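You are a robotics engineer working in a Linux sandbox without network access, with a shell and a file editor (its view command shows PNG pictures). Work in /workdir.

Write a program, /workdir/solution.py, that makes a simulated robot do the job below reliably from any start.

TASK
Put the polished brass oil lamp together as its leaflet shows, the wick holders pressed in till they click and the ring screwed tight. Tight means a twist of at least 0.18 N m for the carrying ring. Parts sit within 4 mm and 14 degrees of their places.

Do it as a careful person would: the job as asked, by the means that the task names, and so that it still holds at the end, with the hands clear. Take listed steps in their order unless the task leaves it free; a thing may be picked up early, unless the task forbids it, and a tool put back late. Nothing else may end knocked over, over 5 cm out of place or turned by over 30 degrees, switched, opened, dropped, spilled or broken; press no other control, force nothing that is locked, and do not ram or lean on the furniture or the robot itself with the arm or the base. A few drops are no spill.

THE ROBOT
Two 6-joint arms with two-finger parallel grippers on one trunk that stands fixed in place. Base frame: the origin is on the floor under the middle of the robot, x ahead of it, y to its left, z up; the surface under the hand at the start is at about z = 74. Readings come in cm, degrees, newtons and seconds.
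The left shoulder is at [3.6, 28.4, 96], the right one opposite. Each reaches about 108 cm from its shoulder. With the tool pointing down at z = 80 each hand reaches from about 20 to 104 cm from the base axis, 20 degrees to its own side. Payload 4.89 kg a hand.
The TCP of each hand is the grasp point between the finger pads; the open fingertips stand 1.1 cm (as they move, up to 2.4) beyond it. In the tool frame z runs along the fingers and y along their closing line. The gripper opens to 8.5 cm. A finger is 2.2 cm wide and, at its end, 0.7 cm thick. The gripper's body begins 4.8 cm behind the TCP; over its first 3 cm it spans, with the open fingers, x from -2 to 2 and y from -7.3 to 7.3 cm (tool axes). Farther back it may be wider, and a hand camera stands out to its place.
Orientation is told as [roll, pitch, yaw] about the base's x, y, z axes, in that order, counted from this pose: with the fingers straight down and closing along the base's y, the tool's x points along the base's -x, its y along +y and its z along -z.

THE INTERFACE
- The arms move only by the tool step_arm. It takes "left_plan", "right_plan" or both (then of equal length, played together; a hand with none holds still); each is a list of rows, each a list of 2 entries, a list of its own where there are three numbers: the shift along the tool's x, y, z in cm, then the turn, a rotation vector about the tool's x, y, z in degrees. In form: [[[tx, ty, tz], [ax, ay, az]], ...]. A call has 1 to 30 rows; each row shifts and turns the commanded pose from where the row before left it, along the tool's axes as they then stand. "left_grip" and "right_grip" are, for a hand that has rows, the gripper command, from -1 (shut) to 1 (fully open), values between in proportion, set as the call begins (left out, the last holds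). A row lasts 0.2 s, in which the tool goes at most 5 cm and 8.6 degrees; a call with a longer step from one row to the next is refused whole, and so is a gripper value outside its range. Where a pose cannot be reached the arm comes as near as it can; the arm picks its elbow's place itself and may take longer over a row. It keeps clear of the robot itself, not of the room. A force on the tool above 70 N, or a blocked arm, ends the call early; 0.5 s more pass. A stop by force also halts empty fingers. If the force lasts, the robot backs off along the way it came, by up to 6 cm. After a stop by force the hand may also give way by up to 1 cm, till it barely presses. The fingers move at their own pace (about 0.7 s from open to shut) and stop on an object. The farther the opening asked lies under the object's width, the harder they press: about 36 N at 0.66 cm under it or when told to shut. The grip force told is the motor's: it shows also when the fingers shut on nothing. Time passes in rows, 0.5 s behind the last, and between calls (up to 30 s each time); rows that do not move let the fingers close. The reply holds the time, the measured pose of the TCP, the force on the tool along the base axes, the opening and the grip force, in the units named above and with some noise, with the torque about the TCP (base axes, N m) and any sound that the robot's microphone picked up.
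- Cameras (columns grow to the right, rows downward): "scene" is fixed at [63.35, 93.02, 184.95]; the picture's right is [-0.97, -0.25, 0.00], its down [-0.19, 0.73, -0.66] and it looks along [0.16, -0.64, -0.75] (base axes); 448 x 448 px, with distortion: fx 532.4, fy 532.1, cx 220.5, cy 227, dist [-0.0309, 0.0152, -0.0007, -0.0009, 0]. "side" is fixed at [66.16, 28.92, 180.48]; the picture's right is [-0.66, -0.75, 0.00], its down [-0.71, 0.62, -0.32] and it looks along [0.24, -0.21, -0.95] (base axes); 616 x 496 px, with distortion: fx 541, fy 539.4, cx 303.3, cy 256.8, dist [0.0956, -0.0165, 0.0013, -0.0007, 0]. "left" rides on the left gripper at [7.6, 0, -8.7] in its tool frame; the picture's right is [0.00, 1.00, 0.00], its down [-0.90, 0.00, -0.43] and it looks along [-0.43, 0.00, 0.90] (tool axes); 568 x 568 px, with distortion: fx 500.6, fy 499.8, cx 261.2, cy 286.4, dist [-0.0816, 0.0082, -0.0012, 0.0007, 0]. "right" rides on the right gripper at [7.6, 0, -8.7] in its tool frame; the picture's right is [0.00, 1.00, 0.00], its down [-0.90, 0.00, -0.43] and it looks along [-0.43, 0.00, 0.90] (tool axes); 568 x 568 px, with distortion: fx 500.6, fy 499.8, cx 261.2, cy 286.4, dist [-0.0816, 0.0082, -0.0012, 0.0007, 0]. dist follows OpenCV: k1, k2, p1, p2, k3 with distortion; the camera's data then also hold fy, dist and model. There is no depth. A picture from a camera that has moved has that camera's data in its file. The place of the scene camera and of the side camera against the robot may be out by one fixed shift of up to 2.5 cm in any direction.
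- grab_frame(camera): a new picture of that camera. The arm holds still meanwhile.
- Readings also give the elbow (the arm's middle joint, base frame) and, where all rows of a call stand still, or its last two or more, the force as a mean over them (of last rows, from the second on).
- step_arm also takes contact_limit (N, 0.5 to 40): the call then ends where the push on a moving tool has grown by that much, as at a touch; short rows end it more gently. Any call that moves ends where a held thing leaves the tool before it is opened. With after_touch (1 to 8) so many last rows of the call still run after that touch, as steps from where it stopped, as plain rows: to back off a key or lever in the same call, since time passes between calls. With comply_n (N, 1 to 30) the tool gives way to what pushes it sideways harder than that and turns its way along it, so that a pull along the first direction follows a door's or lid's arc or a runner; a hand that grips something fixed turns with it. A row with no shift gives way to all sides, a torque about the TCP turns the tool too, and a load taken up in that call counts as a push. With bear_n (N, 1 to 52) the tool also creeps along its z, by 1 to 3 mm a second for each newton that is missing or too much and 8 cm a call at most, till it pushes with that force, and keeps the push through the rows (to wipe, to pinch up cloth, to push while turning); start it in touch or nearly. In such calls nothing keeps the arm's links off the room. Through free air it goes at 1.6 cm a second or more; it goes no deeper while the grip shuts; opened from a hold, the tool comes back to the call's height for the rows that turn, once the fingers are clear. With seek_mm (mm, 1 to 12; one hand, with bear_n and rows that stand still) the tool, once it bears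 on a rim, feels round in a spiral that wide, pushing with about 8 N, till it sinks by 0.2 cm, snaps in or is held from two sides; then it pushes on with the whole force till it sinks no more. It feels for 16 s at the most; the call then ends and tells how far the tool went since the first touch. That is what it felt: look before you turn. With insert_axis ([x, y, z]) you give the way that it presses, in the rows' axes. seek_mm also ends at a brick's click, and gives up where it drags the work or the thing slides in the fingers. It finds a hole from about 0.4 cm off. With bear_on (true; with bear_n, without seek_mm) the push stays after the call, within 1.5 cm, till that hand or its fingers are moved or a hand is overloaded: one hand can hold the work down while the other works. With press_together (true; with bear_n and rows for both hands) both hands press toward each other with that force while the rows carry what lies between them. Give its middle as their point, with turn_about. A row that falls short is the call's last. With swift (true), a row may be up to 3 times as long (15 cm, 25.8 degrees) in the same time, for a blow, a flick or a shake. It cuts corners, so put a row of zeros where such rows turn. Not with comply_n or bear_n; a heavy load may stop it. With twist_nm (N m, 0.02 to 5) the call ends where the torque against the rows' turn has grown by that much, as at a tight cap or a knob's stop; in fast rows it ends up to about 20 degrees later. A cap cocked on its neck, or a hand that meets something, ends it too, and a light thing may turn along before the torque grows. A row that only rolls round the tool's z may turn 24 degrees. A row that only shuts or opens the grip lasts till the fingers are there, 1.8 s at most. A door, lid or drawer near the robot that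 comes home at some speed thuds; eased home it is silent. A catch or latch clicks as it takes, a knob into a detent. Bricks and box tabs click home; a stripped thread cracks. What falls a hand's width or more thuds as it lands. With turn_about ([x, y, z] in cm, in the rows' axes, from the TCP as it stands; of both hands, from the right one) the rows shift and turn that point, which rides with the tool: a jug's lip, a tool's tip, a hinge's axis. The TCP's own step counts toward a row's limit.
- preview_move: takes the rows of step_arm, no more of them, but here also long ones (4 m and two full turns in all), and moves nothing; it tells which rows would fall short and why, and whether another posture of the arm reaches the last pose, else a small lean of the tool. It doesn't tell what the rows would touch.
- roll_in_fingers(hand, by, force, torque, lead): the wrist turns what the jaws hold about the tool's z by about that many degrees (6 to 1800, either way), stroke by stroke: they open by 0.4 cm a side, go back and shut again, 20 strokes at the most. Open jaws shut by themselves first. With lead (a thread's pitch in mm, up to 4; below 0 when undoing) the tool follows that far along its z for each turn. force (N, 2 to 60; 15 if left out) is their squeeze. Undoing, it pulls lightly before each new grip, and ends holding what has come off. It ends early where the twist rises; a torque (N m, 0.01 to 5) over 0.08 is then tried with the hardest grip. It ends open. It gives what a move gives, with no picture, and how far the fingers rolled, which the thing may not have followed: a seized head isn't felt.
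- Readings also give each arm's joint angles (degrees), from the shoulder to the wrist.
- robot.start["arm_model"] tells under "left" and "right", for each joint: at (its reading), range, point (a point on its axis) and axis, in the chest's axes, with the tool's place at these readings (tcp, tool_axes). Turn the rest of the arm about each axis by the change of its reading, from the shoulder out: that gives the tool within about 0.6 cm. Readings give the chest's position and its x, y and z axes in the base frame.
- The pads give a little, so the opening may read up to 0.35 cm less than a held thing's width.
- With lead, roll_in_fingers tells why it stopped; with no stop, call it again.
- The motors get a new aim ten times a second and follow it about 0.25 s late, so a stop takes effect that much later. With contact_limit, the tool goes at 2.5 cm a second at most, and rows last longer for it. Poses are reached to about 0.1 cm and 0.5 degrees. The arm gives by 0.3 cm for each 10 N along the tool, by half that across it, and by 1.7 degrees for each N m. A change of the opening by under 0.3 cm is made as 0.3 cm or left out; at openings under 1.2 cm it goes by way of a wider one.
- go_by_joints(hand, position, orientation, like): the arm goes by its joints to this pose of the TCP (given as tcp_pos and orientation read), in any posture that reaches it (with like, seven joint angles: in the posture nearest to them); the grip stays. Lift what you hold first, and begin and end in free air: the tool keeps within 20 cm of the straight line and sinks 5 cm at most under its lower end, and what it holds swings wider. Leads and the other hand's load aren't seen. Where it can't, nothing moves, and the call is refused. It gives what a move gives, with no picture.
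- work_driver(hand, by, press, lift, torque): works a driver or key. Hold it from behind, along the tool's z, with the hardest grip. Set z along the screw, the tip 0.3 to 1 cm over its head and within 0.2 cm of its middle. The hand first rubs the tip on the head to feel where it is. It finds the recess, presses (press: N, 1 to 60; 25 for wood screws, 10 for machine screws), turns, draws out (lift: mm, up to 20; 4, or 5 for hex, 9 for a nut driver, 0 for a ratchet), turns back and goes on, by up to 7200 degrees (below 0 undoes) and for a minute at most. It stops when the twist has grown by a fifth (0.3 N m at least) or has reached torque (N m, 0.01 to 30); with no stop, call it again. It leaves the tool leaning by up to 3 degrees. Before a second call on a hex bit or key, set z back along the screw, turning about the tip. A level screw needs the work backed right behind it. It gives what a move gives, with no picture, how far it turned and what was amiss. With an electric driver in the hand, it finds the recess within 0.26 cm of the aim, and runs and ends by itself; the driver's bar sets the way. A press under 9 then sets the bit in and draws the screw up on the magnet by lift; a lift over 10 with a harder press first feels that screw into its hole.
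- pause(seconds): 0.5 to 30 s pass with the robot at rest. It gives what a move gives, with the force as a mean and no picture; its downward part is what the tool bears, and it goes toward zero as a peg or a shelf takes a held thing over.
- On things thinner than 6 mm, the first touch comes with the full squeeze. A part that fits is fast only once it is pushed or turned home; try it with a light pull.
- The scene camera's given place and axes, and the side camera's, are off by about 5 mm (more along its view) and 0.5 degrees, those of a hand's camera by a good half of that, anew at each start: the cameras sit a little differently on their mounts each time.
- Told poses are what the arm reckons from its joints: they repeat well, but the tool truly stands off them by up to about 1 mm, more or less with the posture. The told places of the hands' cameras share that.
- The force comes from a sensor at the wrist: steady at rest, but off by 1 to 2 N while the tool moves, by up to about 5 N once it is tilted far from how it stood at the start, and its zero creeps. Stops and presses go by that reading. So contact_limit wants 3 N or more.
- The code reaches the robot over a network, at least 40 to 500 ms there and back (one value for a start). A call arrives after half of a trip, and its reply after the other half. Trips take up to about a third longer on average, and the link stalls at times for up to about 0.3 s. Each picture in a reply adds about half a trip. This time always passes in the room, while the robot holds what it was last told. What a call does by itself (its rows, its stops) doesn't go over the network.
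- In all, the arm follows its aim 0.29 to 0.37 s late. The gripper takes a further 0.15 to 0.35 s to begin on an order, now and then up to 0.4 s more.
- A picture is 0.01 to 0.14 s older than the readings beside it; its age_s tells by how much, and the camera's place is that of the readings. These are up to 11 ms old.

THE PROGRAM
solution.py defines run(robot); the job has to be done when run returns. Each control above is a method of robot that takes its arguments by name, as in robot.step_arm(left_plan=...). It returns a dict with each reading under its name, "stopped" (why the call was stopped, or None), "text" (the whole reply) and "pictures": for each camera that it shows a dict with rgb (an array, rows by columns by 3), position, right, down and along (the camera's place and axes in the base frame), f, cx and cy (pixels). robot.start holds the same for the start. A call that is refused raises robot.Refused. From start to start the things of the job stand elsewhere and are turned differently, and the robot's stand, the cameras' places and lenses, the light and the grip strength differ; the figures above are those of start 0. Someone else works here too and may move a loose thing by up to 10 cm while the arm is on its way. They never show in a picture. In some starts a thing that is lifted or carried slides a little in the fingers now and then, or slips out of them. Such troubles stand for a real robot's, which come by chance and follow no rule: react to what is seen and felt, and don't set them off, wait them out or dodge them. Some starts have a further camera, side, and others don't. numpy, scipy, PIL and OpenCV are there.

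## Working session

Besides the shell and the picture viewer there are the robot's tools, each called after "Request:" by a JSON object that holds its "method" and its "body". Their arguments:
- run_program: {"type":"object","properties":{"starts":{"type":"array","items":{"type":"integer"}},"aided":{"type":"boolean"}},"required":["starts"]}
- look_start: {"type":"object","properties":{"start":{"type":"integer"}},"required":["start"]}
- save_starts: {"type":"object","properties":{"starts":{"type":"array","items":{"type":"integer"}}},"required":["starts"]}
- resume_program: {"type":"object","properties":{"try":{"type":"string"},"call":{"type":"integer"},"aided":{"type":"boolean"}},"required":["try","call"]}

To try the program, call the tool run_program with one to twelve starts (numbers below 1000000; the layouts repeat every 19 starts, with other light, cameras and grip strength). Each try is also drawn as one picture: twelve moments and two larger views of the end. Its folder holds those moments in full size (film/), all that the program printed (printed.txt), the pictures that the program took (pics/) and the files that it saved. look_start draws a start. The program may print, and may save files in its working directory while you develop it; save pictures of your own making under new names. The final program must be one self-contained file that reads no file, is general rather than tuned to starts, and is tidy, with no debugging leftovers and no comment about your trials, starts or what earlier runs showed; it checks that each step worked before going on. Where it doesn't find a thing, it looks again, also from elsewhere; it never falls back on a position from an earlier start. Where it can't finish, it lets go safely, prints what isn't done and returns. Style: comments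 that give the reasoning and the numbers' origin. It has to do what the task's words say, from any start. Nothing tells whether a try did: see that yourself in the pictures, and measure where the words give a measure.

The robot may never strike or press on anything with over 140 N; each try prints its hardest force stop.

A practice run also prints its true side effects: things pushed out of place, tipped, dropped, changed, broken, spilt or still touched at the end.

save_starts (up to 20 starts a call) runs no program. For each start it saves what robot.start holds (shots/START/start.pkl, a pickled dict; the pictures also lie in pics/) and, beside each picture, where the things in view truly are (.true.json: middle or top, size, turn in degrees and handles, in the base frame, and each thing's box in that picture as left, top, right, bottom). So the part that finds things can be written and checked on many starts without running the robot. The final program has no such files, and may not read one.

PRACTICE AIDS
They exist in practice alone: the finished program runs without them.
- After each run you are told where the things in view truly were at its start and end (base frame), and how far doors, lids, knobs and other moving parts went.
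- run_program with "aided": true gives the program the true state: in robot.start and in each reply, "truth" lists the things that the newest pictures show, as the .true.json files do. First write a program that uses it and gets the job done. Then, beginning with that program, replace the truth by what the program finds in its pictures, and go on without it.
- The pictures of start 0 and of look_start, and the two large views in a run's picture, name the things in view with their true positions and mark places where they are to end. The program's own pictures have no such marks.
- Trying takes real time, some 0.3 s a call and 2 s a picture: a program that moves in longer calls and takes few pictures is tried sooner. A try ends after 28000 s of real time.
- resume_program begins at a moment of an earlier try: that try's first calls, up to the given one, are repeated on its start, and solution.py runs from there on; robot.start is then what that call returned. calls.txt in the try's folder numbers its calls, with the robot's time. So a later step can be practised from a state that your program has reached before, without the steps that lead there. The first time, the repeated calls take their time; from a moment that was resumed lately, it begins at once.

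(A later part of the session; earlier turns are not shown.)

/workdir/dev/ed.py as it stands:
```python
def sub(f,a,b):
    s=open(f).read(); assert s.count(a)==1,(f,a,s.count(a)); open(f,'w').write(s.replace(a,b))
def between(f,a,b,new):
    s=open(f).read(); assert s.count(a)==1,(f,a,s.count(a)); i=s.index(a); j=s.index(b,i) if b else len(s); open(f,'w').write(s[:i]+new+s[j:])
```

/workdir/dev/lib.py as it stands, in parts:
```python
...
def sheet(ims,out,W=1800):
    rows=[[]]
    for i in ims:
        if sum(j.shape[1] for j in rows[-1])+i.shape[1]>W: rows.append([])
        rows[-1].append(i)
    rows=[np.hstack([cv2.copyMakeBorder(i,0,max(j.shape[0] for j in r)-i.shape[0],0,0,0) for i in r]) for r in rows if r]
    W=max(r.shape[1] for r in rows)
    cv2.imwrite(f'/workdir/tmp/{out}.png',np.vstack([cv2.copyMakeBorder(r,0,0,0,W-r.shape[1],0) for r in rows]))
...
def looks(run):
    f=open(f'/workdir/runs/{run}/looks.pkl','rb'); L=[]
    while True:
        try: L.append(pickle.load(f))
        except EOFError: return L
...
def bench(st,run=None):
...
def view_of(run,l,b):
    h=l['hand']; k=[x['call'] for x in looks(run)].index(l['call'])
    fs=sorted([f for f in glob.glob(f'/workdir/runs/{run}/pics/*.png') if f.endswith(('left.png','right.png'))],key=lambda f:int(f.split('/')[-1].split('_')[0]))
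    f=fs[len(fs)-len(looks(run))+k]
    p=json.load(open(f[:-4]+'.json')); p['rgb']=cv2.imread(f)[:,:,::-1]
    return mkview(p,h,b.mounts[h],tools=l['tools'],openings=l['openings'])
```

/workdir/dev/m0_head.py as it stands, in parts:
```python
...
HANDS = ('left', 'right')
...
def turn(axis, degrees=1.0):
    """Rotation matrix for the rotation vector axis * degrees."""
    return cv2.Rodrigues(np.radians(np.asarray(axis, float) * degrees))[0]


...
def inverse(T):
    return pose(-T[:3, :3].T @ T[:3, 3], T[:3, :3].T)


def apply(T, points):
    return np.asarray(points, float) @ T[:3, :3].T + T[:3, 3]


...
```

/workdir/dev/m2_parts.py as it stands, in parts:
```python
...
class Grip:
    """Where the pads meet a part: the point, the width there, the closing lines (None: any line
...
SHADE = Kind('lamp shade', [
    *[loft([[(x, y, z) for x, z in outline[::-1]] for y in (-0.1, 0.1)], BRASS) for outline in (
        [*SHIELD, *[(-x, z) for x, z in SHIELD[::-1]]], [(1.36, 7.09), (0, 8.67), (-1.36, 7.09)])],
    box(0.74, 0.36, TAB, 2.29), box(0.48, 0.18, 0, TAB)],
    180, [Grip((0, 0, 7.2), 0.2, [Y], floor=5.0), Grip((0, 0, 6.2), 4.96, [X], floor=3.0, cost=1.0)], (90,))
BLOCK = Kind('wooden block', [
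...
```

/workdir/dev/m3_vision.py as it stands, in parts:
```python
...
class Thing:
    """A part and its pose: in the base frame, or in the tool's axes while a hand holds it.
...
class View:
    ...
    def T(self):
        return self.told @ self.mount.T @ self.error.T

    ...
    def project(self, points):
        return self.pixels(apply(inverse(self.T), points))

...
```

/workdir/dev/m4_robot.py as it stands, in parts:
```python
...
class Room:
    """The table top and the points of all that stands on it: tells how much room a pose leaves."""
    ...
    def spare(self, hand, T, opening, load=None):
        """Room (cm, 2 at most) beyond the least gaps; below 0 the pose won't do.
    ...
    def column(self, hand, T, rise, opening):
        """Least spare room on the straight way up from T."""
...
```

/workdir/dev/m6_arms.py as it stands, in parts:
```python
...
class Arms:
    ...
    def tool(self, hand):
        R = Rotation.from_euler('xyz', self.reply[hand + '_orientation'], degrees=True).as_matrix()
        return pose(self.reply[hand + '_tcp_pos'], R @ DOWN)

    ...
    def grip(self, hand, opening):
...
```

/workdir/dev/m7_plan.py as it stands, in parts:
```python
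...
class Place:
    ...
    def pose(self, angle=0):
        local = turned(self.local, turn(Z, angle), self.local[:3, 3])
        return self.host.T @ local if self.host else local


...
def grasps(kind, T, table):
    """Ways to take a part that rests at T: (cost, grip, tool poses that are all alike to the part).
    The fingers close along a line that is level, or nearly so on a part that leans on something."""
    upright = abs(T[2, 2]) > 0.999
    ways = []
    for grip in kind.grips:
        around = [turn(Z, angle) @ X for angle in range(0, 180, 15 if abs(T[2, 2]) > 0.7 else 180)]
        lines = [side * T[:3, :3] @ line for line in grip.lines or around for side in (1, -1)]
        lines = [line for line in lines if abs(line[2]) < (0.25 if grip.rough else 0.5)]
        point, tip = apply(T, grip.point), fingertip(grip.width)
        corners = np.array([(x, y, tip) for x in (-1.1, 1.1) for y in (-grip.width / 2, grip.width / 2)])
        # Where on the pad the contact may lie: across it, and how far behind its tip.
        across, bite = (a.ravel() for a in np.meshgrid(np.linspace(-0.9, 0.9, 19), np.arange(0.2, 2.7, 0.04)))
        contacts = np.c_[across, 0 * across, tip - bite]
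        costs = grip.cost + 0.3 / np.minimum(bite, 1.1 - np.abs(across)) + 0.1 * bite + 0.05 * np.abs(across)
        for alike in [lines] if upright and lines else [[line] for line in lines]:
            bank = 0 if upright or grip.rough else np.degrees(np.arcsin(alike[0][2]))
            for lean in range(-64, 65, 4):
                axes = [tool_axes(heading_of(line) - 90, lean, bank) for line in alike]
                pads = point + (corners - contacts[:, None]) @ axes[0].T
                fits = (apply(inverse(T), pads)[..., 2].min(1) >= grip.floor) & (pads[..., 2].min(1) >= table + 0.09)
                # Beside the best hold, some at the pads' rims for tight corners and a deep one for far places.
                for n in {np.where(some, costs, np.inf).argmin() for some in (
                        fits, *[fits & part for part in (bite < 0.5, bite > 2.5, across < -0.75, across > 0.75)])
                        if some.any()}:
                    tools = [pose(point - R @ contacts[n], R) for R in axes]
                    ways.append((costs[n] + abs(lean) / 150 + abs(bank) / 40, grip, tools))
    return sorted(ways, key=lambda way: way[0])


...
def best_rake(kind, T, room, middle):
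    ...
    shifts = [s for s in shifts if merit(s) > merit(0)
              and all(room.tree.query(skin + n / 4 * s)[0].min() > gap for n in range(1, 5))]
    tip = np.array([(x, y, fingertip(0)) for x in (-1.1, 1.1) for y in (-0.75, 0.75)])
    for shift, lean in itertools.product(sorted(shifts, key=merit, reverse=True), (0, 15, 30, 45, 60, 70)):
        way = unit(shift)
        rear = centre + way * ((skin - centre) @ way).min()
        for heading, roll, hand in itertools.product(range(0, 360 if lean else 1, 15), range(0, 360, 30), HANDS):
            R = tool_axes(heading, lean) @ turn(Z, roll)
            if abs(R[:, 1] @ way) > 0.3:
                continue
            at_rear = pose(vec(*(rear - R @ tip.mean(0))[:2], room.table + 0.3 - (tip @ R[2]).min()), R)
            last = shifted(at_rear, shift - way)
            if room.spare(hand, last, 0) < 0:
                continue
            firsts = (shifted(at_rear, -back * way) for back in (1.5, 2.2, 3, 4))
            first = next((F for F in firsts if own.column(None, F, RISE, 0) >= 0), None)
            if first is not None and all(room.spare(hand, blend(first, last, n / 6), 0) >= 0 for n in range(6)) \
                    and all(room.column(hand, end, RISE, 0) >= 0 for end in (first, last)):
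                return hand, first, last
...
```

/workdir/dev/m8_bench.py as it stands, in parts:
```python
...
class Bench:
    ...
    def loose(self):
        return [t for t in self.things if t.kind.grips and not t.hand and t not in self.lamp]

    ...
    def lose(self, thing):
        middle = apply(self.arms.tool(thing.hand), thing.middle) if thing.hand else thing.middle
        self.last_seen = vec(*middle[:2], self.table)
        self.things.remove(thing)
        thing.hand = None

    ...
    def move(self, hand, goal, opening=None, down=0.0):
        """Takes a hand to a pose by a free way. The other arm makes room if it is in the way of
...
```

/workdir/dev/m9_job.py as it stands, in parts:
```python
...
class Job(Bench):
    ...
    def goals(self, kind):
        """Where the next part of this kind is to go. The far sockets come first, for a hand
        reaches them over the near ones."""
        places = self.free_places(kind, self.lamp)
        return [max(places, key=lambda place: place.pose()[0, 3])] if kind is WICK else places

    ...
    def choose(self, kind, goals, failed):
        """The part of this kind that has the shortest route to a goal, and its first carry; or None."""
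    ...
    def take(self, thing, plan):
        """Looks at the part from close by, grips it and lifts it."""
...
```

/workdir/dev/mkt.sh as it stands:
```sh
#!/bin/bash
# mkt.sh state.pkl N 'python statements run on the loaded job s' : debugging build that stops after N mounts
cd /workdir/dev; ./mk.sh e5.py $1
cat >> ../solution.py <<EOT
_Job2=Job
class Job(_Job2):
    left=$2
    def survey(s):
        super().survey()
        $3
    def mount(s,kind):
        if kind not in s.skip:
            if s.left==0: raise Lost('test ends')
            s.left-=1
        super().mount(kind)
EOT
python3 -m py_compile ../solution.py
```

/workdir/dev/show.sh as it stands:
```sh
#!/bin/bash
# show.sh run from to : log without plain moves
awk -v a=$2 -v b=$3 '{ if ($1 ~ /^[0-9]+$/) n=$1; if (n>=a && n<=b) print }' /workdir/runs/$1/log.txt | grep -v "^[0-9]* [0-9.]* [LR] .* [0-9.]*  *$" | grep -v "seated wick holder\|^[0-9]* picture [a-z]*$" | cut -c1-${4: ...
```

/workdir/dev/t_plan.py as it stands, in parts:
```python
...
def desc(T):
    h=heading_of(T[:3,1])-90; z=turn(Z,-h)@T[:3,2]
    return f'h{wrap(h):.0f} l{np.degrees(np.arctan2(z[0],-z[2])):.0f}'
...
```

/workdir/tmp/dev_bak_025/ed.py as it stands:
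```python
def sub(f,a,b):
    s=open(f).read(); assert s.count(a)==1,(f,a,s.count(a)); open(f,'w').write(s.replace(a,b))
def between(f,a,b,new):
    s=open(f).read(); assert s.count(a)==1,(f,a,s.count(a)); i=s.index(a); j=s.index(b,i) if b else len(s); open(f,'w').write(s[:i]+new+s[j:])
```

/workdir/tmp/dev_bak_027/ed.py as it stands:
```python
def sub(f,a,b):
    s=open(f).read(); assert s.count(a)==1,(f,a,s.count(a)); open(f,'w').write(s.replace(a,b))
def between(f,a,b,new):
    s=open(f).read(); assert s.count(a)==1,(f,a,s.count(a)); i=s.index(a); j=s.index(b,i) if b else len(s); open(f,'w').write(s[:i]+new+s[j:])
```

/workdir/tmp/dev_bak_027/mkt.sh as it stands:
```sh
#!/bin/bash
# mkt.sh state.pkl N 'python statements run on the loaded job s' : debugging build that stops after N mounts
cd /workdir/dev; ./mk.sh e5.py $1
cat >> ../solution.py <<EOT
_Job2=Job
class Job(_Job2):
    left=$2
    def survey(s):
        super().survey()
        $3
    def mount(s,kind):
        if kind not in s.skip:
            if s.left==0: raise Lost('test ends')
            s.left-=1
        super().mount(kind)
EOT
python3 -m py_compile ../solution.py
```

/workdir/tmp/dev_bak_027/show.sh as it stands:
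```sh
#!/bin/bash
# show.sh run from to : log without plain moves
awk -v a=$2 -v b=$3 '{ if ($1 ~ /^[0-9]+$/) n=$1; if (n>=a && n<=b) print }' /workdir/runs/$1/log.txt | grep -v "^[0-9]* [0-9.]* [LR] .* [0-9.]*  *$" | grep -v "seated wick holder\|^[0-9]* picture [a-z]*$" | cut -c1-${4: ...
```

```bash
cd /workdir/dev; grep -v "seated" $(ls -d ../runs/*_start157 | tail -1)/log.txt | sed -n 1,32p | cut -c1-220
```

```text
#   RAKE right [ 97.04 -22.34  74.72] [ 97.56 -24.34  76.95] [ 93.31 -16.98  76.95] [ 0.26  0.   -0.97]
384 809.5 R 1 {'grip': -1.0} [84.05, 5.01, 92.91] h44 l78 F [-0.03, -1.4, -1.69] [0.21, -0.36, 0.08] 0.0  
385 810.5 R 1  [84.05, 5.01, 92.91] h44 l78 F [-0.05, -1.4, -1.72] [0.18, -0.33, 0.07] 0.0  
386 815.8 R 23  [97.54, -24.3, 81.9] h-60 l8 F [-0.1, -0.4, 0.9] [0.04, -0.02, 0.02] 0.0  
387 818.5 R 10 {'contact_limit': 4} [97.55, -24.3, 76.92] h-59 l8 F [-0.3, -0.2, 1.0] [0.01, -0.04, 0.02] 0.0  
388 825.1 R 29 {'contact_limit': 7} [93.18, -17.02, 76.97] h-59 l8 F [0.1, -0.2, 0.3] [0.01, 0.0, 0.0] 0.0  
389 826.6 R 4  [93.15, -17.01, 81.89] h-59 l8 F [-0.3, 0.0, 0.0] [-0.02, -0.06, -0.02] 0.0  
390 828.6 R 1 {'grip': 1.0} [93.15, -17.01, 81.91] h-59 l8 F [-0.05, -0.16, -0.18] [0.02, -0.01, -0.01] 8.51  
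391 831.1 R 9  [82.8, -15.05, 99.19] h0 l3 F [0.2, 0.1, -0.3] [-0.01, 0.02, 0.01] 8.51  
392 picture right OFF wick holder [ -0.5  -18.63   0.02] tilt -0 true [93.1, -15.2, 74.7] t90 y-61.0
#   detected wick holder [ 93.02 -15.29  74.72] [0.97]
393 834.2 R 10  [89.22, -24.31, 99.13] h70 l2 F [-0.2, 0.4, 0.2] [-0.05, -0.04, 0.01] 8.51  
394 picture right
#   detected wick holder [ 93.06 -15.29  74.72] [1.   0.97]
#   RAKE right [ 92.6  -33.83  74.72] [ 93.42 -32.4   76.92] [ 89.17 -39.77  76.92] [ 0.13  0.22 -0.97]
395 836.4 R 1 {'grip': -1.0} [89.23, -24.35, 99.1] h70 l2 F [-0.05, 0.34, -0.1] [-0.01, -0.04, 0.0] 0.0  
396 837.3 R 1  [89.23, -24.35, 99.1] h70 l2 F [-0.05, 0.35, -0.07] [-0.03, -0.06, 0.0] 0.0  
397 839.4 R 7  [93.43, -32.33, 81.92] h60 l15 F [-0.8, -0.4, -0.2] [0.04, -0.15, -0.01] 0.0  
398 842.4 R 11 {'contact_limit': 4} [93.42, -32.35, 76.87] h60 l15 F [-0.9, -0.6, 0.3] [0.06, -0.15, 0.0] 0.0  
399 848.9 R 29 {'contact_limit': 7} [89.15, -39.65, 77.02] h60 l15 F [-0.2, 0.0, -0.4] [0.01, -0.05, 0.0] 0.0  
400 850.5 R 4  [89.15, -39.66, 82.06] h60 l15 F [-0.6, -0.2, -0.5] [0.03, -0.13, -0.01] 0.0  
401 852.4 R 1 {'grip': 1.0} [89.16, -39.67, 82.06] h60 l15 F [-0.48, -0.18, -0.48] [0.06, -0.13, -0.01] 8.48  
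402 855.1 R 9  [78.4, -40.9, 99.12] h-0 l3 F [0.5, 0.1, -0.1] [-0.02, 0.07, 0.0] 8.48  
403 picture right OFF wick holder [ 3.16 25.91  0.02] tilt +0 true [89.9, -41.2, 74.7] t90 y84.0
#   detected wick holder [ 90.01 -41.22  74.72] [0.94]
404 858.1 R 10  [85.0, -50.39, 99.13] h70 l2 F [-0.5, 0.8, 0.1] [-0.11, -0.09, 0.01] 8.48  
405 picture right
#   detected wick holder [ 90.   -41.18  74.72] [0.97 0.97]
#    Traceback (most recent call last):
  File "solution.py", line 2278, in run
    job.mount(steps[0])
    ~~~~~~~~~^^^^^^^^^^
```

```bash
cd /workdir/dev; python3 - <<'E'
from ed import *
sub('m7_plan.py',"""            if abs(R[:, 1] @ way) > 0.3:
                continue
""","""            # The fingers' edges push; their slanted backs would ride up on the part.
            if abs(R[:, 1] @ way) > 0.3:
                continue
""")
E
cat > /workdir/tmp/drop.txt <<'E'
t=[t for t in s.loose() if t.kind is SHADE][0]; t,p=s.choose(SHADE,s.goals(SHADE),[]); s.take(t,p); s.move(p.hand,pose((78,-10,92),s.arms.tool(p.hand)[:3,:3]@turn(X,15))); s.lose(t); s.arms.grip(p.hand,3)
E
./mkt.sh ../runs/028_start157/state_455.pkl 2 "$(cat /workdir/tmp/drop.txt)"
```

```text
(no output)
```

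Request:
{"method": "resume_program", "body": {"try": "028_start157", "call": 455, "aided": true}}

```text
start 157: the program ran to its end; ended at 1368 s after 155 calls; force stops 0; side effects: none; picture: runs/032_start157/film.png
truly, at the start (base frame, cm): baluster middle [65.6, 25.1, 76.3], turned 5.0 degrees; drip pan middle [78.6, 27.1, 74.9], turned 49.0 degrees; shade bracket middle [71.4, 40.3, 74.7], turned 179.0 degrees; oil font middle [87.2, -4.7, 75.8], turned 22.0 degrees; font lid middle [64.0, 18.3, 76.1], turned -77.0 degrees; lamp shade middle [85.0, -24.2, 78.6], turned -90.0 degrees; lamp shade middle [85.0, -29.8, 78.6], turned -90.0 degrees; wick holder middle [97.0, -22.3, 74.7], turned -156.0 degrees; wick holder middle [61.8, -7.6, 74.7], turned 136.0 degrees; wick holder middle [83.9, -15.2, 74.7], turned 128.0 degrees; wick holder middle [92.5, -33.8, 74.7], turned -13.0 degrees; carrying ring middle [94.6, 19.4, 74.9], turned 152.0 degrees; lamp foot middle [81.0, 10.0, 83.5], turned -90.0 degrees
truly, at the end (base frame, cm): drip pan middle [81.1, 10.0, 82.1], turned 36.0 degrees; shade bracket middle [81.1, 10.0, 83.7], turned -90.0 degrees; oil font middle [81.1, 10.0, 86.2], turned -1.0 degrees; font lid middle [81.1, 10.0, 90.1], turned -75.0 degrees; lamp shade middle [85.7, -9.2, 74.3], turned 66.0 degrees; lamp shade middle [81.2, 17.6, 87.4], turned -91.0 degrees; wick holder middle [97.0, -22.2, 74.7], turned 114.0 degrees; wick holder middle [85.1, 13.9, 88.6], turned 128.0 degrees; wick holder middle [85.0, 5.9, 88.5], turned -136.0 degrees; wick holder middle [79.1, 11.8, 82.3], turned 71.0 degrees; carrying ring middle [81.1, 10.0, 94.9], turned 51.0 degrees
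581 lamp shade: no hand can get at it
585 lamp shade: no hand can get at it
589 lamp shade: no hand can get at it
593 lamp shade: no hand can get at it
597 lamp shade: no hand can get at it
601 lamp shade: no hand can get at it
605 lamp shade: no hand can get at it
609 lamp shade: no hand can get at it
609 Stopped: the lamp shade would not go on. Not done: lamp shade.
```

```bash
cd /workdir/dev; cat $(ls -d ../runs/*_start157 | tail -1)/log.txt | grep "^#\|picture" | cut -c1-220 | head -70
```

```text
457 picture right OFF wick holder [-12.05  28.13  13.82] tilt -90 true [97.0, -22.2, 74.7] t90 y114.0 OFF wick holder [-1.94  2.32  6.2 ] tilt -90 true [79.1, 11.8, 82.3] t90 y71.0
#   seen lamp shade [-0.05  0.06  0.  ] [  0.96 118.  ]
#   down None [ 0.03 -0.06  0.03]
463 picture right HELD lamp shade [-0.08  0.04  0.01] tilt +0
#   held 0.19 [-0.01 -0.06  0.01] [-0.09 -0.28 -0.07] (0.8357142857142857, 140)
#   CARRY lamp shade right grip 0 h0 l20 > h-0 l20 1.1 [ 85.   -29.86  78.63] [81.   17.57 83.01]
468 picture right OFF lamp shade [  6.   -24.96   4.33] tilt -93 true [79.0, -4.9, 74.3] t93 y69.0
#   seen lamp shade [-0.05  0.05  0.  ] [  0.93 152.  ]
#   down None [-0.03 -0.03  0.  ]
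474 picture right HELD lamp shade [  5.92 -24.94   9.32] tilt -93 true [79.0, -4.9, 74.3] t93 y69.0 HELD lamp shade [ 0.02  0.06 -0.08] tilt +0
#   held 0.19 [-0.01 -0.01  0.03] [ 0.13 -0.46 -0.28] (0.7936507936507936, 126)
479 picture left HELD lamp shade [ 1.97 22.51 15.  ] tilt -93 true [79.0, -4.9, 74.3] t93 y69.0 HELD lamp shade [-0.03  0.11 -0.  ] tilt +0
480 picture right
#   lined [0.06 0.13 0.02] [-0.17 -0.72 -0.56] [array([ 0.5, -1. , -0. ,  0.2,  0.3,  0.2]), array([-0.5, -0.4, -1.5, -0. ,  0. ,  0.4])] [array([  0.76, 134.  ]), array([ 0.93, 84.  ]), array([  1., 100.]), array([ 0.9,
#   lowered [-0.   -0.06  0.06] [ 0.  -0.3  1.5]
486 picture right OFF lamp shade [ 2.13 22.55 13.07] tilt -93 true [79.0, -4.9, 74.3] t93 y69.0 OFF wick holder [-11.97  28.17  13.85] tilt -90 true [97.0, -22.2, 74.7] t90 y114.0 OFF wick holder [-1.88  2.34  6.23] tilt
#   seated lamp shade [ 0.   -0.01  0.06] 0.94 127
#   == state lamp shade at call 486
489 picture right
#   seated lamp shade [ 0.  0. -0.] 0.0 0
#   seated lamp shade [0. 0. 0.] 0.0 23
#   seated lamp shade [0. 0. 0.] 0.0 30
#   detected lamp shade [78.93 -4.96 74.35] [0.98]
491 picture right
#   seated lamp shade [ 0.  0. -0.] 0.0 0
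#   seated lamp shade [0. 0. 0.] 0.0 66
#   seated lamp shade [0. 0. 0.] 0.0 85
#   detected lamp shade [78.94 -4.95 74.35] [0.97 0.92]
#   RAKE left [78.94 -4.95 74.35] [74.44 -2.71 76.98] [81.81 -6.96 76.98] [ 0.26  0.   -0.97]
501 picture left OFF lamp shade [ 0.03 23.75 13.07] tilt -93 true [81.1, -6.1, 74.3] t93 y69.0
#   seated lamp shade [ 0.  0. -0.] 0.02 51
#   seated lamp shade [0. 0. 0.] 0.0 0
#   seated lamp shade [0. 0. 0.] 0.0 84
#   detected lamp shade [81.02 -6.11 74.35] [0.99]
503 picture right
#   seated lamp shade [ 0.  0. -0.] 0.0 2
#   seated lamp shade [0. 0. 0.] 0.0 61
#   seated lamp shade [0. 0. 0.] 0.0 102
#   detected lamp shade [81.03 -6.1  74.35] [1.   0.75]
#   RAKE right [81.03 -6.1  74.35] [77.12 -6.1  76.72] [82.62 -6.1  76.72] [ 0.  0. -1.]
513 picture right OFF lamp shade [-4.27 23.85 13.07] tilt -93 true [85.4, -6.2, 74.3] t93 y64.0
#   seated lamp shade [ 0.  0. -0.] 0.03 36
#   seated lamp shade [0. 0. 0.] 0.0 0
#   seated lamp shade [0. 0. 0.] 0.0 30
#   detected lamp shade [85.36 -6.26 74.35] [0.99]
515 picture right
#   seated lamp shade [ 0.  0. -0.] 1.0 2
#   seated lamp shade [0. 0. 0.] 0.0 0
#   seated lamp shade [0. 0. 0.] 0.01 67
#   detected lamp shade [85.36 -6.24 74.35] [0.99 0.95]
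#   RAKE right [85.36 -6.24 74.35] [84.92 -1.27 76.95] [84.92 -6.77 76.95] [ 0.18  0.18 -0.97]
524 picture right OFF lamp shade [-4.27 25.55 13.07] tilt -93 true [85.4, -7.9, 74.3] t93 y64.0
#   seated lamp shade [ 0.  0. -0.] 0.11 37
#   seated lamp shade [0. 0. 0.] 0.11 37
#   seated lamp shade [0. 0. 0.] 0.04 68
#   detected lamp shade [85.38 -7.9  74.35] [1.]
526 picture right
#   seated lamp shade [ 0.  0. -0.] 0.0 0
#   seated lamp shade [0. 0. 0.] 0.0 67
#   seated lamp shade [0. 0. 0.] 0.02 81
#   detected lamp shade [85.37 -7.9  74.35] [1.   0.93]
#   RAKE right [85.37 -7.9  74.35] [85.37 -2.48 76.72] [85.37 -5.98 76.72] [ 0.  0. -1.]
535 picture right OFF lamp shade [-4.37 26.05 13.07] tilt -93 true [85.5, -8.4, 74.3] t93 y65.0
#   seated lamp shade [ 0.  0. -0.] 0.1 41
#   seated lamp shade [0. 0. 0.] 0.06 31
#   seated lamp shade [0. 0. 0.] 0.01 74
#   detected lamp shade [85.44 -8.36 74.35] [1.]
537 picture right
#   seated lamp shade [ 0.  0. -0.] 0.0 0
#   seated lamp shade [0. 0. 0.] 0.0 72
```

```bash
cd /workdir/dev; cat t_stat.py; python3 t_stat.py 2>&1 | tail -60; cat t_shade.py; cat lib.py
```

```text
import glob,re,numpy as np
np.set_printoptions(precision=1,suppress=True,linewidth=200)
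for f in sorted(glob.glob('/workdir/runs/0[12]*/log.txt')):
    L=open(f).read().splitlines()
    for i,l in enumerate(L):
        if 'held thing left' in l and not l.startswith('#'):
            p=np.array(eval(re.search(r'\[[-\d.]+, [-\d.]+, [-\d.]+\]',l).group()))
            c=[x for x in L[:i] if 'CARRY' in x]
            if not c: continue
            name=re.search(r'CARRY (.*?) (left|right)',c[-1]).group(1)
            land=None
            for x in L[i:i+80]:
                m=re.search(r'(?:UNKNOWN %s|OFF %s \[[^\]]*\] tilt \S+ true) (\[[^\]]*\]) t(\d+)'%(name,name),x)
                if m: land=(np.array(eval(m.group(1))),m.group(2)); break
            print(f.split('/')[-2],name.ljust(14),p,'h',round(p[2]-74),land and (land[0],'t'+land[1],'d %.0f'%np.linalg.norm((land[0]-p)[:2])))
011_start3 baluster       [74.1 33.6 82.1] h 8 (array([73.1, 38.3, 75.7]), 't98', 'd 5')
011_start3 carrying ring  [69.8 24.  81.5] h 8 (array([70.6, 25.2, 74.9]), 't103', 'd 1')
011_start3 carrying ring  [71.2 25.9 89.7] h 16 (array([68.7, 25.1, 76.7]), 't0', 'd 3')
012_start3 lamp shade     [ 84.2 -24.2  87.7] h 14 (array([ 85. , -24.2,  78.6]), 't0', 'd 1')
013_start3 wick holder    [ 82.3 -15.6  81.8] h 8 (array([ 82.1, -15.5,  74.8]), 't90', 'd 0')
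015_start101 oil font       [ 71.7 -40.8  82. ] h 8 None
015_start105 wick holder    [ 67.4 -18.2 104.5] h 31 (array([ 72.7, -13.5,  76.2]), 't90', 'd 7')
015_start106 shade bracket  [101.   50.6  81.8] h 8 (array([101.5,  51.3,  74.7]), 't0', 'd 1')
015_start106 font lid       [ 81.   21.3 101.3] h 27 (array([82.1, 25.4, 76.1]), 't0', 'd 4')
015_start107 carrying ring  [81.   5.  96.5] h 22 (array([81. ,  5. , 94.9]), 't0', 'd 0')
015_start107 carrying ring  [80.7  4.3 97.1] h 23 None
015_start107 carrying ring  [80.5  4.6 97.1] h 23 None
016_start100 carrying ring  [69.7 24.  80.7] h 7 (array([68.4, 24. , 74.9]), 't103', 'd 1')
016_start103 wick holder    [98.5  6.3 92.8] h 19 (array([96.2,  8.5, 74.8]), 't90', 'd 3')
016_start105 font lid       [73.9 40.4 83.1] h 9 (array([74.1, 40.1, 76.1]), 't0', 'd 0')
016_start105 font lid       [74.1 40.2 83.1] h 9 (array([74.1, 40.1, 76.1]), 't0', 'd 0')
019_start110 lamp shade     [86.   5.9 98.5] h 24 None
019_start111 carrying ring  [67.9 24.  83.3] h 9 (array([68. , 23.9, 76.7]), 't0', 'd 0')
019_start112 drip pan       [ 84.2  41.4 100. ] h 26 (array([84.6, 44.3, 74.9]), 't0', 'd 3')
019_start112 wick holder    [ 60.7 -22.8  80.8] h 7 (array([ 61.1, -21.9,  74.8]), 't90', 'd 1')
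019_start112 wick holder    [ 83.8 -12.5 101.4] h 27 (array([ 87.3, -19.6,  74.8]), 't90', 'd 8')
019_start116 shade bracket  [82.5 37.4 99.7] h 26 (array([81.2, 42.8, 74.7]), 't0', 'd 6')
019_start118 baluster       [67.4 51.1 99.3] h 25 (array([66.9, 50.5, 76.3]), 't0', 'd 1')
019_start125 shade bracket  [97.4 45.5 81.8] h 8 (array([98. , 45.9, 74.7]), 't0', 'd 1')
019_start127 shade bracket  [100.9  55.4  81.8] h 8 (array([101.1,  54.9,  74.7]), 't0', 'd 1')
020_start116 shade bracket  [80.6 49.  98.8] h 25 (array([80.8, 48.8, 74.7]), 't0', 'd 0')
020_start120 shade bracket  [91.2 37.1 99.2] h 25 (array([92.8, 39.8, 74.7]), 't0', 'd 3')
020_start120 wick holder    [ 62.9 -16.1  94.4] h 20 (array([59.5, -9.9, 74.8]), 't90', 'd 7')
020_start121 carrying ring  [67.9 26.  83.6] h 10 (array([68. , 26.1, 76.7]), 't0', 'd 0')
020_start121 wick holder    [67.2  5.3 95. ] h 21 (array([63.6, 10.3, 74.8]), 't90', 'd 6')
020_start127 oil font       [65.4 13.9 81.6] h 8 (array([65.8, 13.7, 75.8]), 't0', 'd 0')
021_start124 font lid       [73.9 40.3 82.8] h 9 (array([73.9, 40.3, 76.1]), 't0', 'd 0')
021_start132 baluster       [76.4 21.8 82.1] h 8 (array([76.5, 16.1, 75.7]), 't98', 'd 6')
021_start132 shade bracket  [ 86.5  28.9 102.2] h 28 (array([88.5, 37.5, 74.7]), 't0', 'd 9')
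021_start132 shade bracket  [87.7 37.6 81.5] h 8 (array([88.7, 38.5, 74.7]), 't0', 'd 1')
021_start132 shade bracket  [89.9 27.9 94.2] h 20 (array([90. , 30.8, 74.7]), 't0', 'd 3')
021_start134 shade bracket  [80.4 22.7 98. ] h 24 (array([79.8, 23.2, 74.7]), 't0', 'd 1')
021_start134 wick holder    [ 91.1 -18.9  81.8] h 8 (array([ 91. , -19.1,  74.8]), 't90', 'd 0')
021_start136 carrying ring  [ 69.7 -20.8  78.4] h 4 (array([ 61.3, -22.5,  74.9]), 't103', 'd 9')
021_start136 carrying ring  [ 69.8 -21.2  77.6] h 4 (array([ 60.8, -18.6,  74.9]), 't103', 'd 9')
021_start137 font lid       [84.5 49.4 87.1] h 13 (array([85.3, 54.2, 76.1]), 't0', 'd 5')
024_start16 wick holder    [ 60.3 -19.8  81.8] h 8 (array([ 59.9, -19.8,  74.8]), 't90', 'd 0')
024_start16 wick holder    [85.1 -6.9 81.7] h 8 (array([86.4, -6.8, 74.8]), 't90', 'd 1')
025_start138 font lid       [64.  18.4 83.2] h 9 (array([64.2, 18.3, 76.1]), 't0', 'd 0')
025_start140 font lid       [69.4 38.7 83.2] h 9 (array([69.3, 38.9, 76.1]), 't0', 'd 0')
025_start140 font lid       [82.2 21.9 95.7] h 22 (array([72. , 12.8, 75.8]), 't111', 'd 14')
025_start143 carrying ring  [67.6 -4.1 81.7] h 8 (array([67.4, -3.1, 74.9]), 't103', 'd 1')
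025_start143 wick holder    [ 82.   -7.9 108.5] h 34 (array([103.6,  -6.7,  74.8]), 't90', 'd 22')
025_start145 shade bracket  [75.9 30.8 99.2] h 25 (array([74. , 32.9, 74.7]), 't0', 'd 3')
025_start149 wick holder    [ 60.3 -20.   97.3] h 23 (array([ 60.5, -16.7,  74.8]), 't90', 'd 3')
025_start149 wick holder    [ 73.1 -25.8  80.9] h 7 (array([ 73.3, -25.9,  74.8]), 't90', 'd 0')
026_start140 font lid       [69.4 38.7 83.2] h 9 (array([69.3, 38.4, 76.1]), 't0', 'd 0')
026_start140 font lid       [82.1 21.5 95.8] h 22 (array([71.9, 11.5, 75.8]), 't111', 'd 14')
026_start140 wick holder    [81.4 -9.  98.8] h 25 (array([ 82.6, -11.1,  74.8]), 't90', 'd 2')
027_start157 wick holder    [61.1 -7.  94.6] h 21 (array([15.9,  8.9,  5.3]), 't90', 'd 48')
028_start157 shade bracket  [72.1 40.4 81.8] h 8 (array([71.4, 40.2, 74.7]), 't0', 'd 1')
028_start169 lamp shade     [ 84.7 -29.2  87.8] h 14 (array([105.1, -27.7,  76.3]), 't64', 'd 21')
from lib import *
run='024_start211'; LL=looks(run); c=[]
for l in LL:
    b=bench(l)
    for t in b.all(SHADE):
        T=t.at(l['tools']); cam=l['tools'][l['hand']]@CAMERA; p=apply(T,(0,0,5)); loc=apply(inverse(cam),p)
        if angle_between(loc,Z)<24 and loc[2]<42:
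            side=unit(cam[:3,3]-p)@T[:3,1]; c.append((side,loc[2],l['call'],l,p))
c.sort(key=lambda x:x[0]); ims=[]
for side,d,n,l,p in c[:2]+c[-2:]:
    b=bench(l); v=view_of(run,l,b); u=v.project(p[None])[0].astype(int); r=int(6*500/d)
    im=cv2.copyMakeBorder(v.rgb[:,:,::-1],200,200,200,200,0)[u[1]+200-r:u[1]+200+r,u[0]+200-r:u[0]+200+r][::-1,::-1]
    ims.append(cv2.resize(im,(330,330),interpolation=cv2.INTER_CUBIC)); print(round(side,2),round(d),n)
sheet(ims,'shade')
import pickle,glob,sys,json,time as _time
for f in sorted(glob.glob('/workdir/dev/m[0-9]_*.py')): exec(compile(open(f).read(),f,'exec'))
np.set_printoptions(precision=2,suppress=True,linewidth=200)
def mkview(p,hand,mount=None,opening=8.5,tools=None,openings=None):
    u, _, vt = np.linalg.svd(np.c_[p['right'], p['down'], p['along']])
    if tools is None:
        tools={h:pose((0,0,300)) for h in HANDS}; tools[hand]=pose(p['position'],u@vt)@inverse(CAMERA)
    v=View(p,hand,mount or Mount(),tools,openings or {h:opening for h in HANDS}); v.rgb=p['rgb']; return v
def draw(v,things,sc=3,pad=15,which=None,crop=True):
    im=cv2.resize(v.rgb[:,:,::-1].astype(np.uint8),None,fx=sc,fy=sc,interpolation=cv2.INTER_CUBIC); al=[]
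    for t in (which or things):
        st=v.stage(t,things)
        if not st: continue
        own,*_=st.outline(0,2.5 if sc>1.5 else 4)
        if not len(own): continue
        uv=(v.project(apply(st.bodies[0][1],own))+.5)*sc-.5; al.append(uv)
        for p in uv: cv2.circle(im,(int(p[0]*4),int(p[1]*4)),4 if sc>1.5 else 2,(255,0,255),-1,shift=2)
    if crop and al:
        al=np.vstack(al); lo=np.maximum(al.min(0)-pad,0).astype(int); hi=(al.max(0)+pad).astype(int); im=im[lo[1]:hi[1],lo[0]:hi[0]]
    return np.ascontiguousarray(im[::-1,::-1])
def sheet(ims,out,W=1800):
    rows=[[]]
    for i in ims:
        if sum(j.shape[1] for j in rows[-1])+i.shape[1]>W: rows.append([])
        rows[-1].append(i)
    rows=[np.hstack([cv2.copyMakeBorder(i,0,max(j.shape[0] for j in r)-i.shape[0],0,0,0) for i in r]) for r in rows if r]
    W=max(r.shape[1] for r in rows)
    cv2.imwrite(f'/workdir/tmp/{out}.png',np.vstack([cv2.copyMakeBorder(r,0,0,0,W-r.shape[1],0) for r in rows]))
def pics(run):
    """pictures of a run as (number, camera, picture dict)"""
    out=[]
    for f in sorted(glob.glob(f'/workdir/runs/{run}/pics/*.png'),key=lambda f:int(f.split('/')[-1].split('_')[0])):
        n,cam=f.split('/')[-1][:-4].split('_')
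        if cam in HANDS:
            p=json.load(open(f[:-4]+'.json')); p['rgb']=cv2.imread(f)[:,:,::-1]; out.append((int(n),cam,p))
    return out
def truth0(start):
    th={}
    for f in glob.glob(f'/workdir/shots/{start%19}/pics/*.true.json'):
        for t in json.load(open(f))['things']: th[(t['name'],tuple(t['centre']))]=t
    return list(th.values())
def looks(run):
    f=open(f'/workdir/runs/{run}/looks.pkl','rb'); L=[]
    while True:
        try: L.append(pickle.load(f))
        except EOFError: return L
KN={k.name:k for k in (FOOT,*STACK,WICK,SHADE,BLOCK,RACK)}
class FakeRobot:
    start={}
def bench(st,run=None):
    b=Job(FakeRobot()); b.things=[]
    for name,T,hand,extra in st['things']:
        T=np.array(T); t=Thing(KN[name],pose(T[:3,3],turn(rotvec(T[:3,:3])))); t.hand=hand; b.things.append(t)
    for t,(name,T,hand,p) in zip(b.things,st['things']):
        if p: t.place=Place(b.things[p[0]],*p[1:])
    b.lamp=[b.things[i] for i in st['lamp']]; b.table=st['table']
    for h in HANDS: b.mounts[h].T=np.array(st['mounts'][h]); b.mounts[h].gains=st.get('gains',{}).get(h,1.0)
    if run: b.leaflet=pickle.load(open(sorted(glob.glob(f'/workdir/runs/{run}/state_*.pkl'))[0],'rb'))['leaflet']
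    return b
def view_of(run,l,b):
    h=l['hand']; k=[x['call'] for x in looks(run)].index(l['call'])
    fs=sorted([f for f in glob.glob(f'/workdir/runs/{run}/pics/*.png') if f.endswith(('left.png','right.png'))],key=lambda f:int(f.split('/')[-1].split('_')[0]))
    f=fs[len(fs)-len(looks(run))+k]
    p=json.load(open(f[:-4]+'.json')); p['rgb']=cv2.imread(f)[:,:,::-1]
    return mkview(p,h,b.mounts[h],tools=l['tools'],openings=l['openings'])
```

View /workdir/runs/032_start157/film.png

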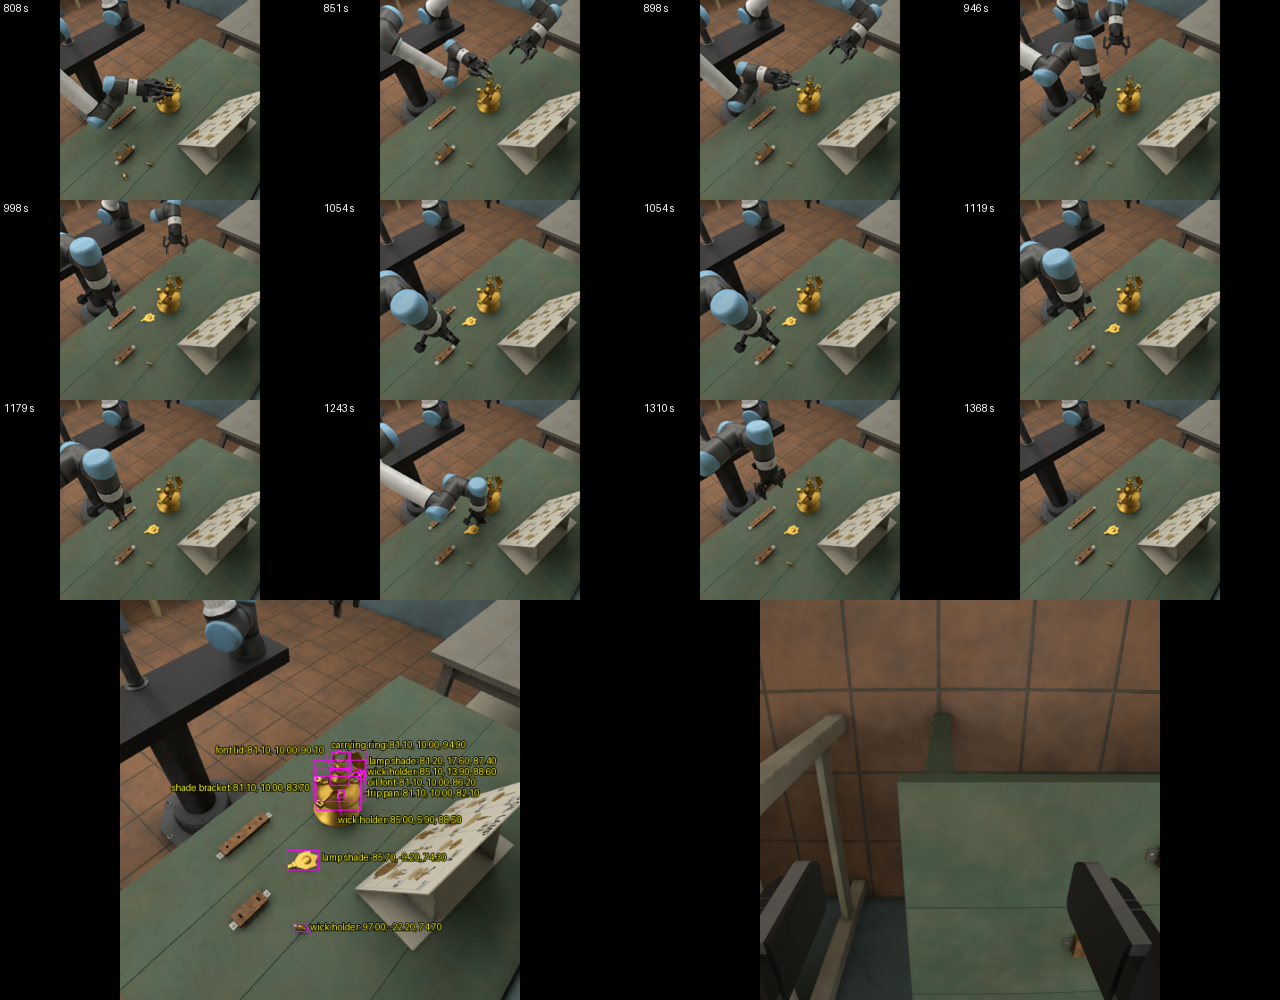

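```bash
cd /workdir/dev; ./show.sh 028_start169 452 495 200 | grep -v seated | cut -c1-200 | head -80
```

```text
#   == state wick holder at call 452
#   CARRY lamp shade right grip 0 h0 l12 > h3 l12 1.0 [ 85.   -29.29  78.63] [80.52 12.45 82.97]
#   seen lamp shade [-0.05  0.05  0.  ] [ 0.89 98.  ]
#   down None [0.03 0.07 0.01]
459 988.8 R 5  [84.65, -29.24, 87.77] h-0 l12 F [-0.7, 1.0, -0.2] [-0.15, -0.13, -0.02] 0.0 stopped in row 5 (right hand): the held thing left the tool; the commanded pose is now the measured one 
# lamp shade: stopped in row 5 (right hand): the held thing left the tool; the commanded pose is now the measured one
468 picture right OFF lamp shade [-20.08  -7.19   2.33] tilt -64 true [105.1, -27.7, 76.3] t64 y-86.0
#   anyhow lamp shade [105.09 -27.76  76.2 ] 63.507360997813116
#   CARRY lamp shade right grip 0 h0 l20 > h3 l20 0.9 [ 85.02 -34.89  78.63] [80.52 12.45 82.97]
#   seen lamp shade [-0.06  0.02  0.  ] [  0.9 104. ]
#   down None [ 0.07  0.02 -0.  ]
480 picture right HELD lamp shade [-0.06 -0.07 -0.02] tilt +0
#   held 0.21 [-0.02  0.03  0.01] [ 0.05 -0.16 -0.03] (0.9484536082474226, 97)
485 picture left HELD lamp shade [0.   0.01 0.03] tilt +0
#   lined [0.07 0.08 0.04] [-0.02 -0.29 -0.27] [array([ 0.2, -0.4, -0.1,  0.1,  0.1, -0.1]), array([-0.2, -0.4, -1.1,  0. ,  0. ,  0.1])] [array([ 0.9, 87. ]), array([ 0.94, 82.  ]), array([ 0.93, 84.
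490 1043.5 R 23 {'contact_limit': 6} [80.22, 12.52, 91.49] h3 l20 F [-0.4, 0.8, 1.5] [-0.04, 0.09, -0.01] 0.21 stopped in row 23 (right hand): TOUCH 
#   lowered [-0.   -0.    0.07] [-0.2  0.2  1.5]
#   == state lamp shade at call 493
#   CARRY lamp shade right grip 0 h5 l28 > h-178 l-35 2.2 [105.09 -27.76  76.2 ] [81.27 -2.67 83.04]
495 picture right UNKNOWN seedling pot [130.0, -54.1, 78.3] t0 y180.0
#   seen lamp shade [0.04 0.06 0.  ] [ 0.9 86. ]
```

```bash
cd /workdir/dev; cat > t_flat.py <<'E'
from lib import *
run='032_start157'; L=looks(run); l=[x for x in L if x['call']>=495][0]; b=bench(l,run)
t=[t for t in b.loose() if t.kind is SHADE][0]; print(t.T, b.table)
g=grasps(SHADE,t.T,b.table); print(len(g))
for c,grip,tools in g[:10]: print(c,SHADE.grips.index(grip),tools[0][:3,3],tools[0][:3,2])
room=b.room([t]); rooms=(Room(room.table, apply(t.T, SHADE.mesh.skin)), room)
for c,grip,tools in g[:10]:
    print([ (h,room.spare(h,tools[0],grip.width), rooms[0].column(h,tools[0],5,grip.width+1.2)) for h in HANDS])
E
python3 t_flat.py
```

```text
Traceback (most recent call last):
  File "/workdir/dev/t_flat.py", line 3, in <module>
    t=[t for t in b.loose() if t.kind is SHADE][0]; print(t.T, b.table)
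      ~~~~~~~~~~~~~~~~~~~~~~~~~~~~~~~~~~~~~~~~~^^^
IndexError: list index out of range
```

```bash
cd /workdir/dev; python3 - <<'E'
from ed import *
sub('t_flat.py',"l=[x for x in L if x['call']>=495][0]; b=bench(l,run)\nt=[t for t in b.loose() if t.kind is SHADE][0];","l=[x for x in L if x['call']>=503][0]; b=bench(l,run)\nt=[t for t in b.loose() if t.kind is SHADE] or [t for t in bench([x for x in L if x['call']>=491][0]).loose() if t.kind is SHADE]\nt=Thing(SHADE,pose((82,-10,b.table),turn(Z,60))@SHADE.rests[0]); b.things.append(t);")
E
python3 t_flat.py; python3 - <<'E'
from lib import *
import os
os.chdir('/workdir/dev')
run='032_start157'; L=looks(run)
ims=[]
for l in L:
    if l['call'] in (489,491,503,515):
        b=bench(l,run); v=view_of(run,l,b)
        q=[q for q in (l['truth']['things'] if isinstance(l['truth'],dict) else l['truth']) if q['name']=='lamp shade' and q['tilt']>80][0]; print(q)
        u=v.project(np.array(q['centre'])[None])[0].astype(int); r=75
        im=cv2.copyMakeBorder(v.rgb[:,:,::-1],200,200,200,200,0)[u[1]+200-r:u[1]+200+r,u[0]+200-r:u[0]+200+r][::-1,::-1]
        ims.append(cv2.resize(im,(400,400),interpolation=cv2.INTER_CUBIC))
sheet(ims,'flat')
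E
```

```text
[[ 0.5  -0.    0.87 78.25]
 [ 0.87  0.   -0.5  -7.83]
 [ 0.    1.    0.   74.35]
 [ 0.    0.    0.    1.  ]] 73.99371537389666
42
2.274 1 [ 83.62 -10.93  76.23] [ 0.  0. -1.]
2.274 1 [ 83.62 -10.93  76.23] [ 0.  0. -1.]
2.314 1 [ 82.92 -10.53  76.23] [ 0.  0. -1.]
2.314 1 [ 84.31 -11.33  76.23] [ 0.  0. -1.]
2.314 1 [ 84.31 -11.33  76.23] [ 0.  0. -1.]
2.314 1 [ 82.92 -10.53  76.23] [ 0.  0. -1.]
2.335666666666667 1 [ 83.12 -10.65  76.27] [-0.06  0.03 -1.  ]
2.335666666666667 1 [ 84.11 -11.22  76.27] [ 0.06 -0.03 -1.  ]
2.335666666666667 1 [ 84.11 -11.22  76.27] [ 0.06 -0.03 -1.  ]
2.335666666666667 1 [ 83.12 -10.65  76.27] [-0.06  0.03 -1.  ]
[('left', -9.0, -9.0), ('right', 2.0, np.float64(0.38999999999999774))]
[('left', -9.0, -9.0), ('right', 2.0, np.float64(0.38999999999999774))]
[('left', -9.0, -9.0), ('right', 2.0, np.float64(0.40090580453501073))]
[('left', -9.0, -9.0), ('right', 2.0, np.float64(0.3899999999999963))]
[('left', -9.0, -9.0), ('right', 2.0, np.float64(0.3899999999999963))]
[('left', -9.0, -9.0), ('right', 2.0, np.float64(0.40090580453501073))]
[('left', -9.0, -9.0), ('right', 2.0, np.float64(0.3965037795596397))]
[('left', -9.0, -9.0), ('right', 2.0, np.float64(0.38999999999999685))]
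[('left', -9.0, -9.0), ('right', 2.0, np.float64(0.38999999999999685))]
[('left', -9.0, -9.0), ('right', 2.0, np.float64(0.3965037795596397))]
{'name': 'lamp shade', 'centre': [79.0, -4.9, 74.3], 'size': [0.8, 5.0, 8.7], 'yaw': 69.0, 'tilt': 93, 'foot_top_z': [73.7, 74.9]}
{'name': 'lamp shade', 'centre': [79.0, -4.9, 74.3], 'size': [0.8, 5.0, 8.7], 'yaw': 69.0, 'tilt': 93, 'foot_top_z': [73.7, 74.9]}
{'name': 'lamp shade', 'centre': [81.1, -6.1, 74.3], 'size': [0.8, 5.0, 8.7], 'yaw': 69.0, 'tilt': 93, 'foot_top_z': [73.7, 74.9]}
{'name': 'lamp shade', 'centre': [85.4, -6.2, 74.3], 'size': [0.8, 5.0, 8.7], 'yaw': 64.0, 'tilt': 93, 'foot_top_z': [73.7, 74.9]}
```

```bash
cd /workdir/dev; python3 - <<'E'
from ed import *
sub('m7_plan.py',"table + 0.09)","table + 0.07)")
sub('m2_parts.py',"Grip((0, 0, 6.2), 4.96","Grip((0, 0, 5.2), 4.96")
E
cat > t_flat.py <<'E'
from lib import *
from t_plan import desc
run='032_start157'; L=looks(run); l=[x for x in L if x['call']>=503][0]
for side in (0,1):
  for p,h in (((79,-5),69),((82,-10),0),((82,-10),150),((90,-20),250),((70,-30),300),((95,-30),100),((70,25),200)):
    b=bench(l,run)
    if side:
        s=[t for t in b.lamp if t.kind is SHADE][0]; g=b.goals(SHADE)[0]; s.T=g.pose(); s.place=g
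    t=Thing(SHADE,pose((*p,b.table),turn(Z,h))@SHADE.rests[0]); b.things.append(t)
    t0=_time.time(); out=''
    for _ in range(3):
        m=b.choose(SHADE,b.goals(SHADE),[])
        if not m: out+=' NONE'; break
        tr=m[1]; a=t.T@inverse(tr.held); t.T=tr.place.pose(tr.angle); out+=f' {tr.hand} {desc(a)} > {desc(t.T@inverse(tr.held))} c{tr.cost:.1f} {t.middle}'
        if tr.place.host: break
    print(side,p,h,out,round(_time.time()-t0),flush=True)
E
python3 t_flat.py
```

```text
Traceback (most recent call last):
  File "/workdir/dev/t_flat.py", line 10, in <module>
    t0=_time.time(); out=''
       ^^^^^
NameError: name '_time' is not defined
```

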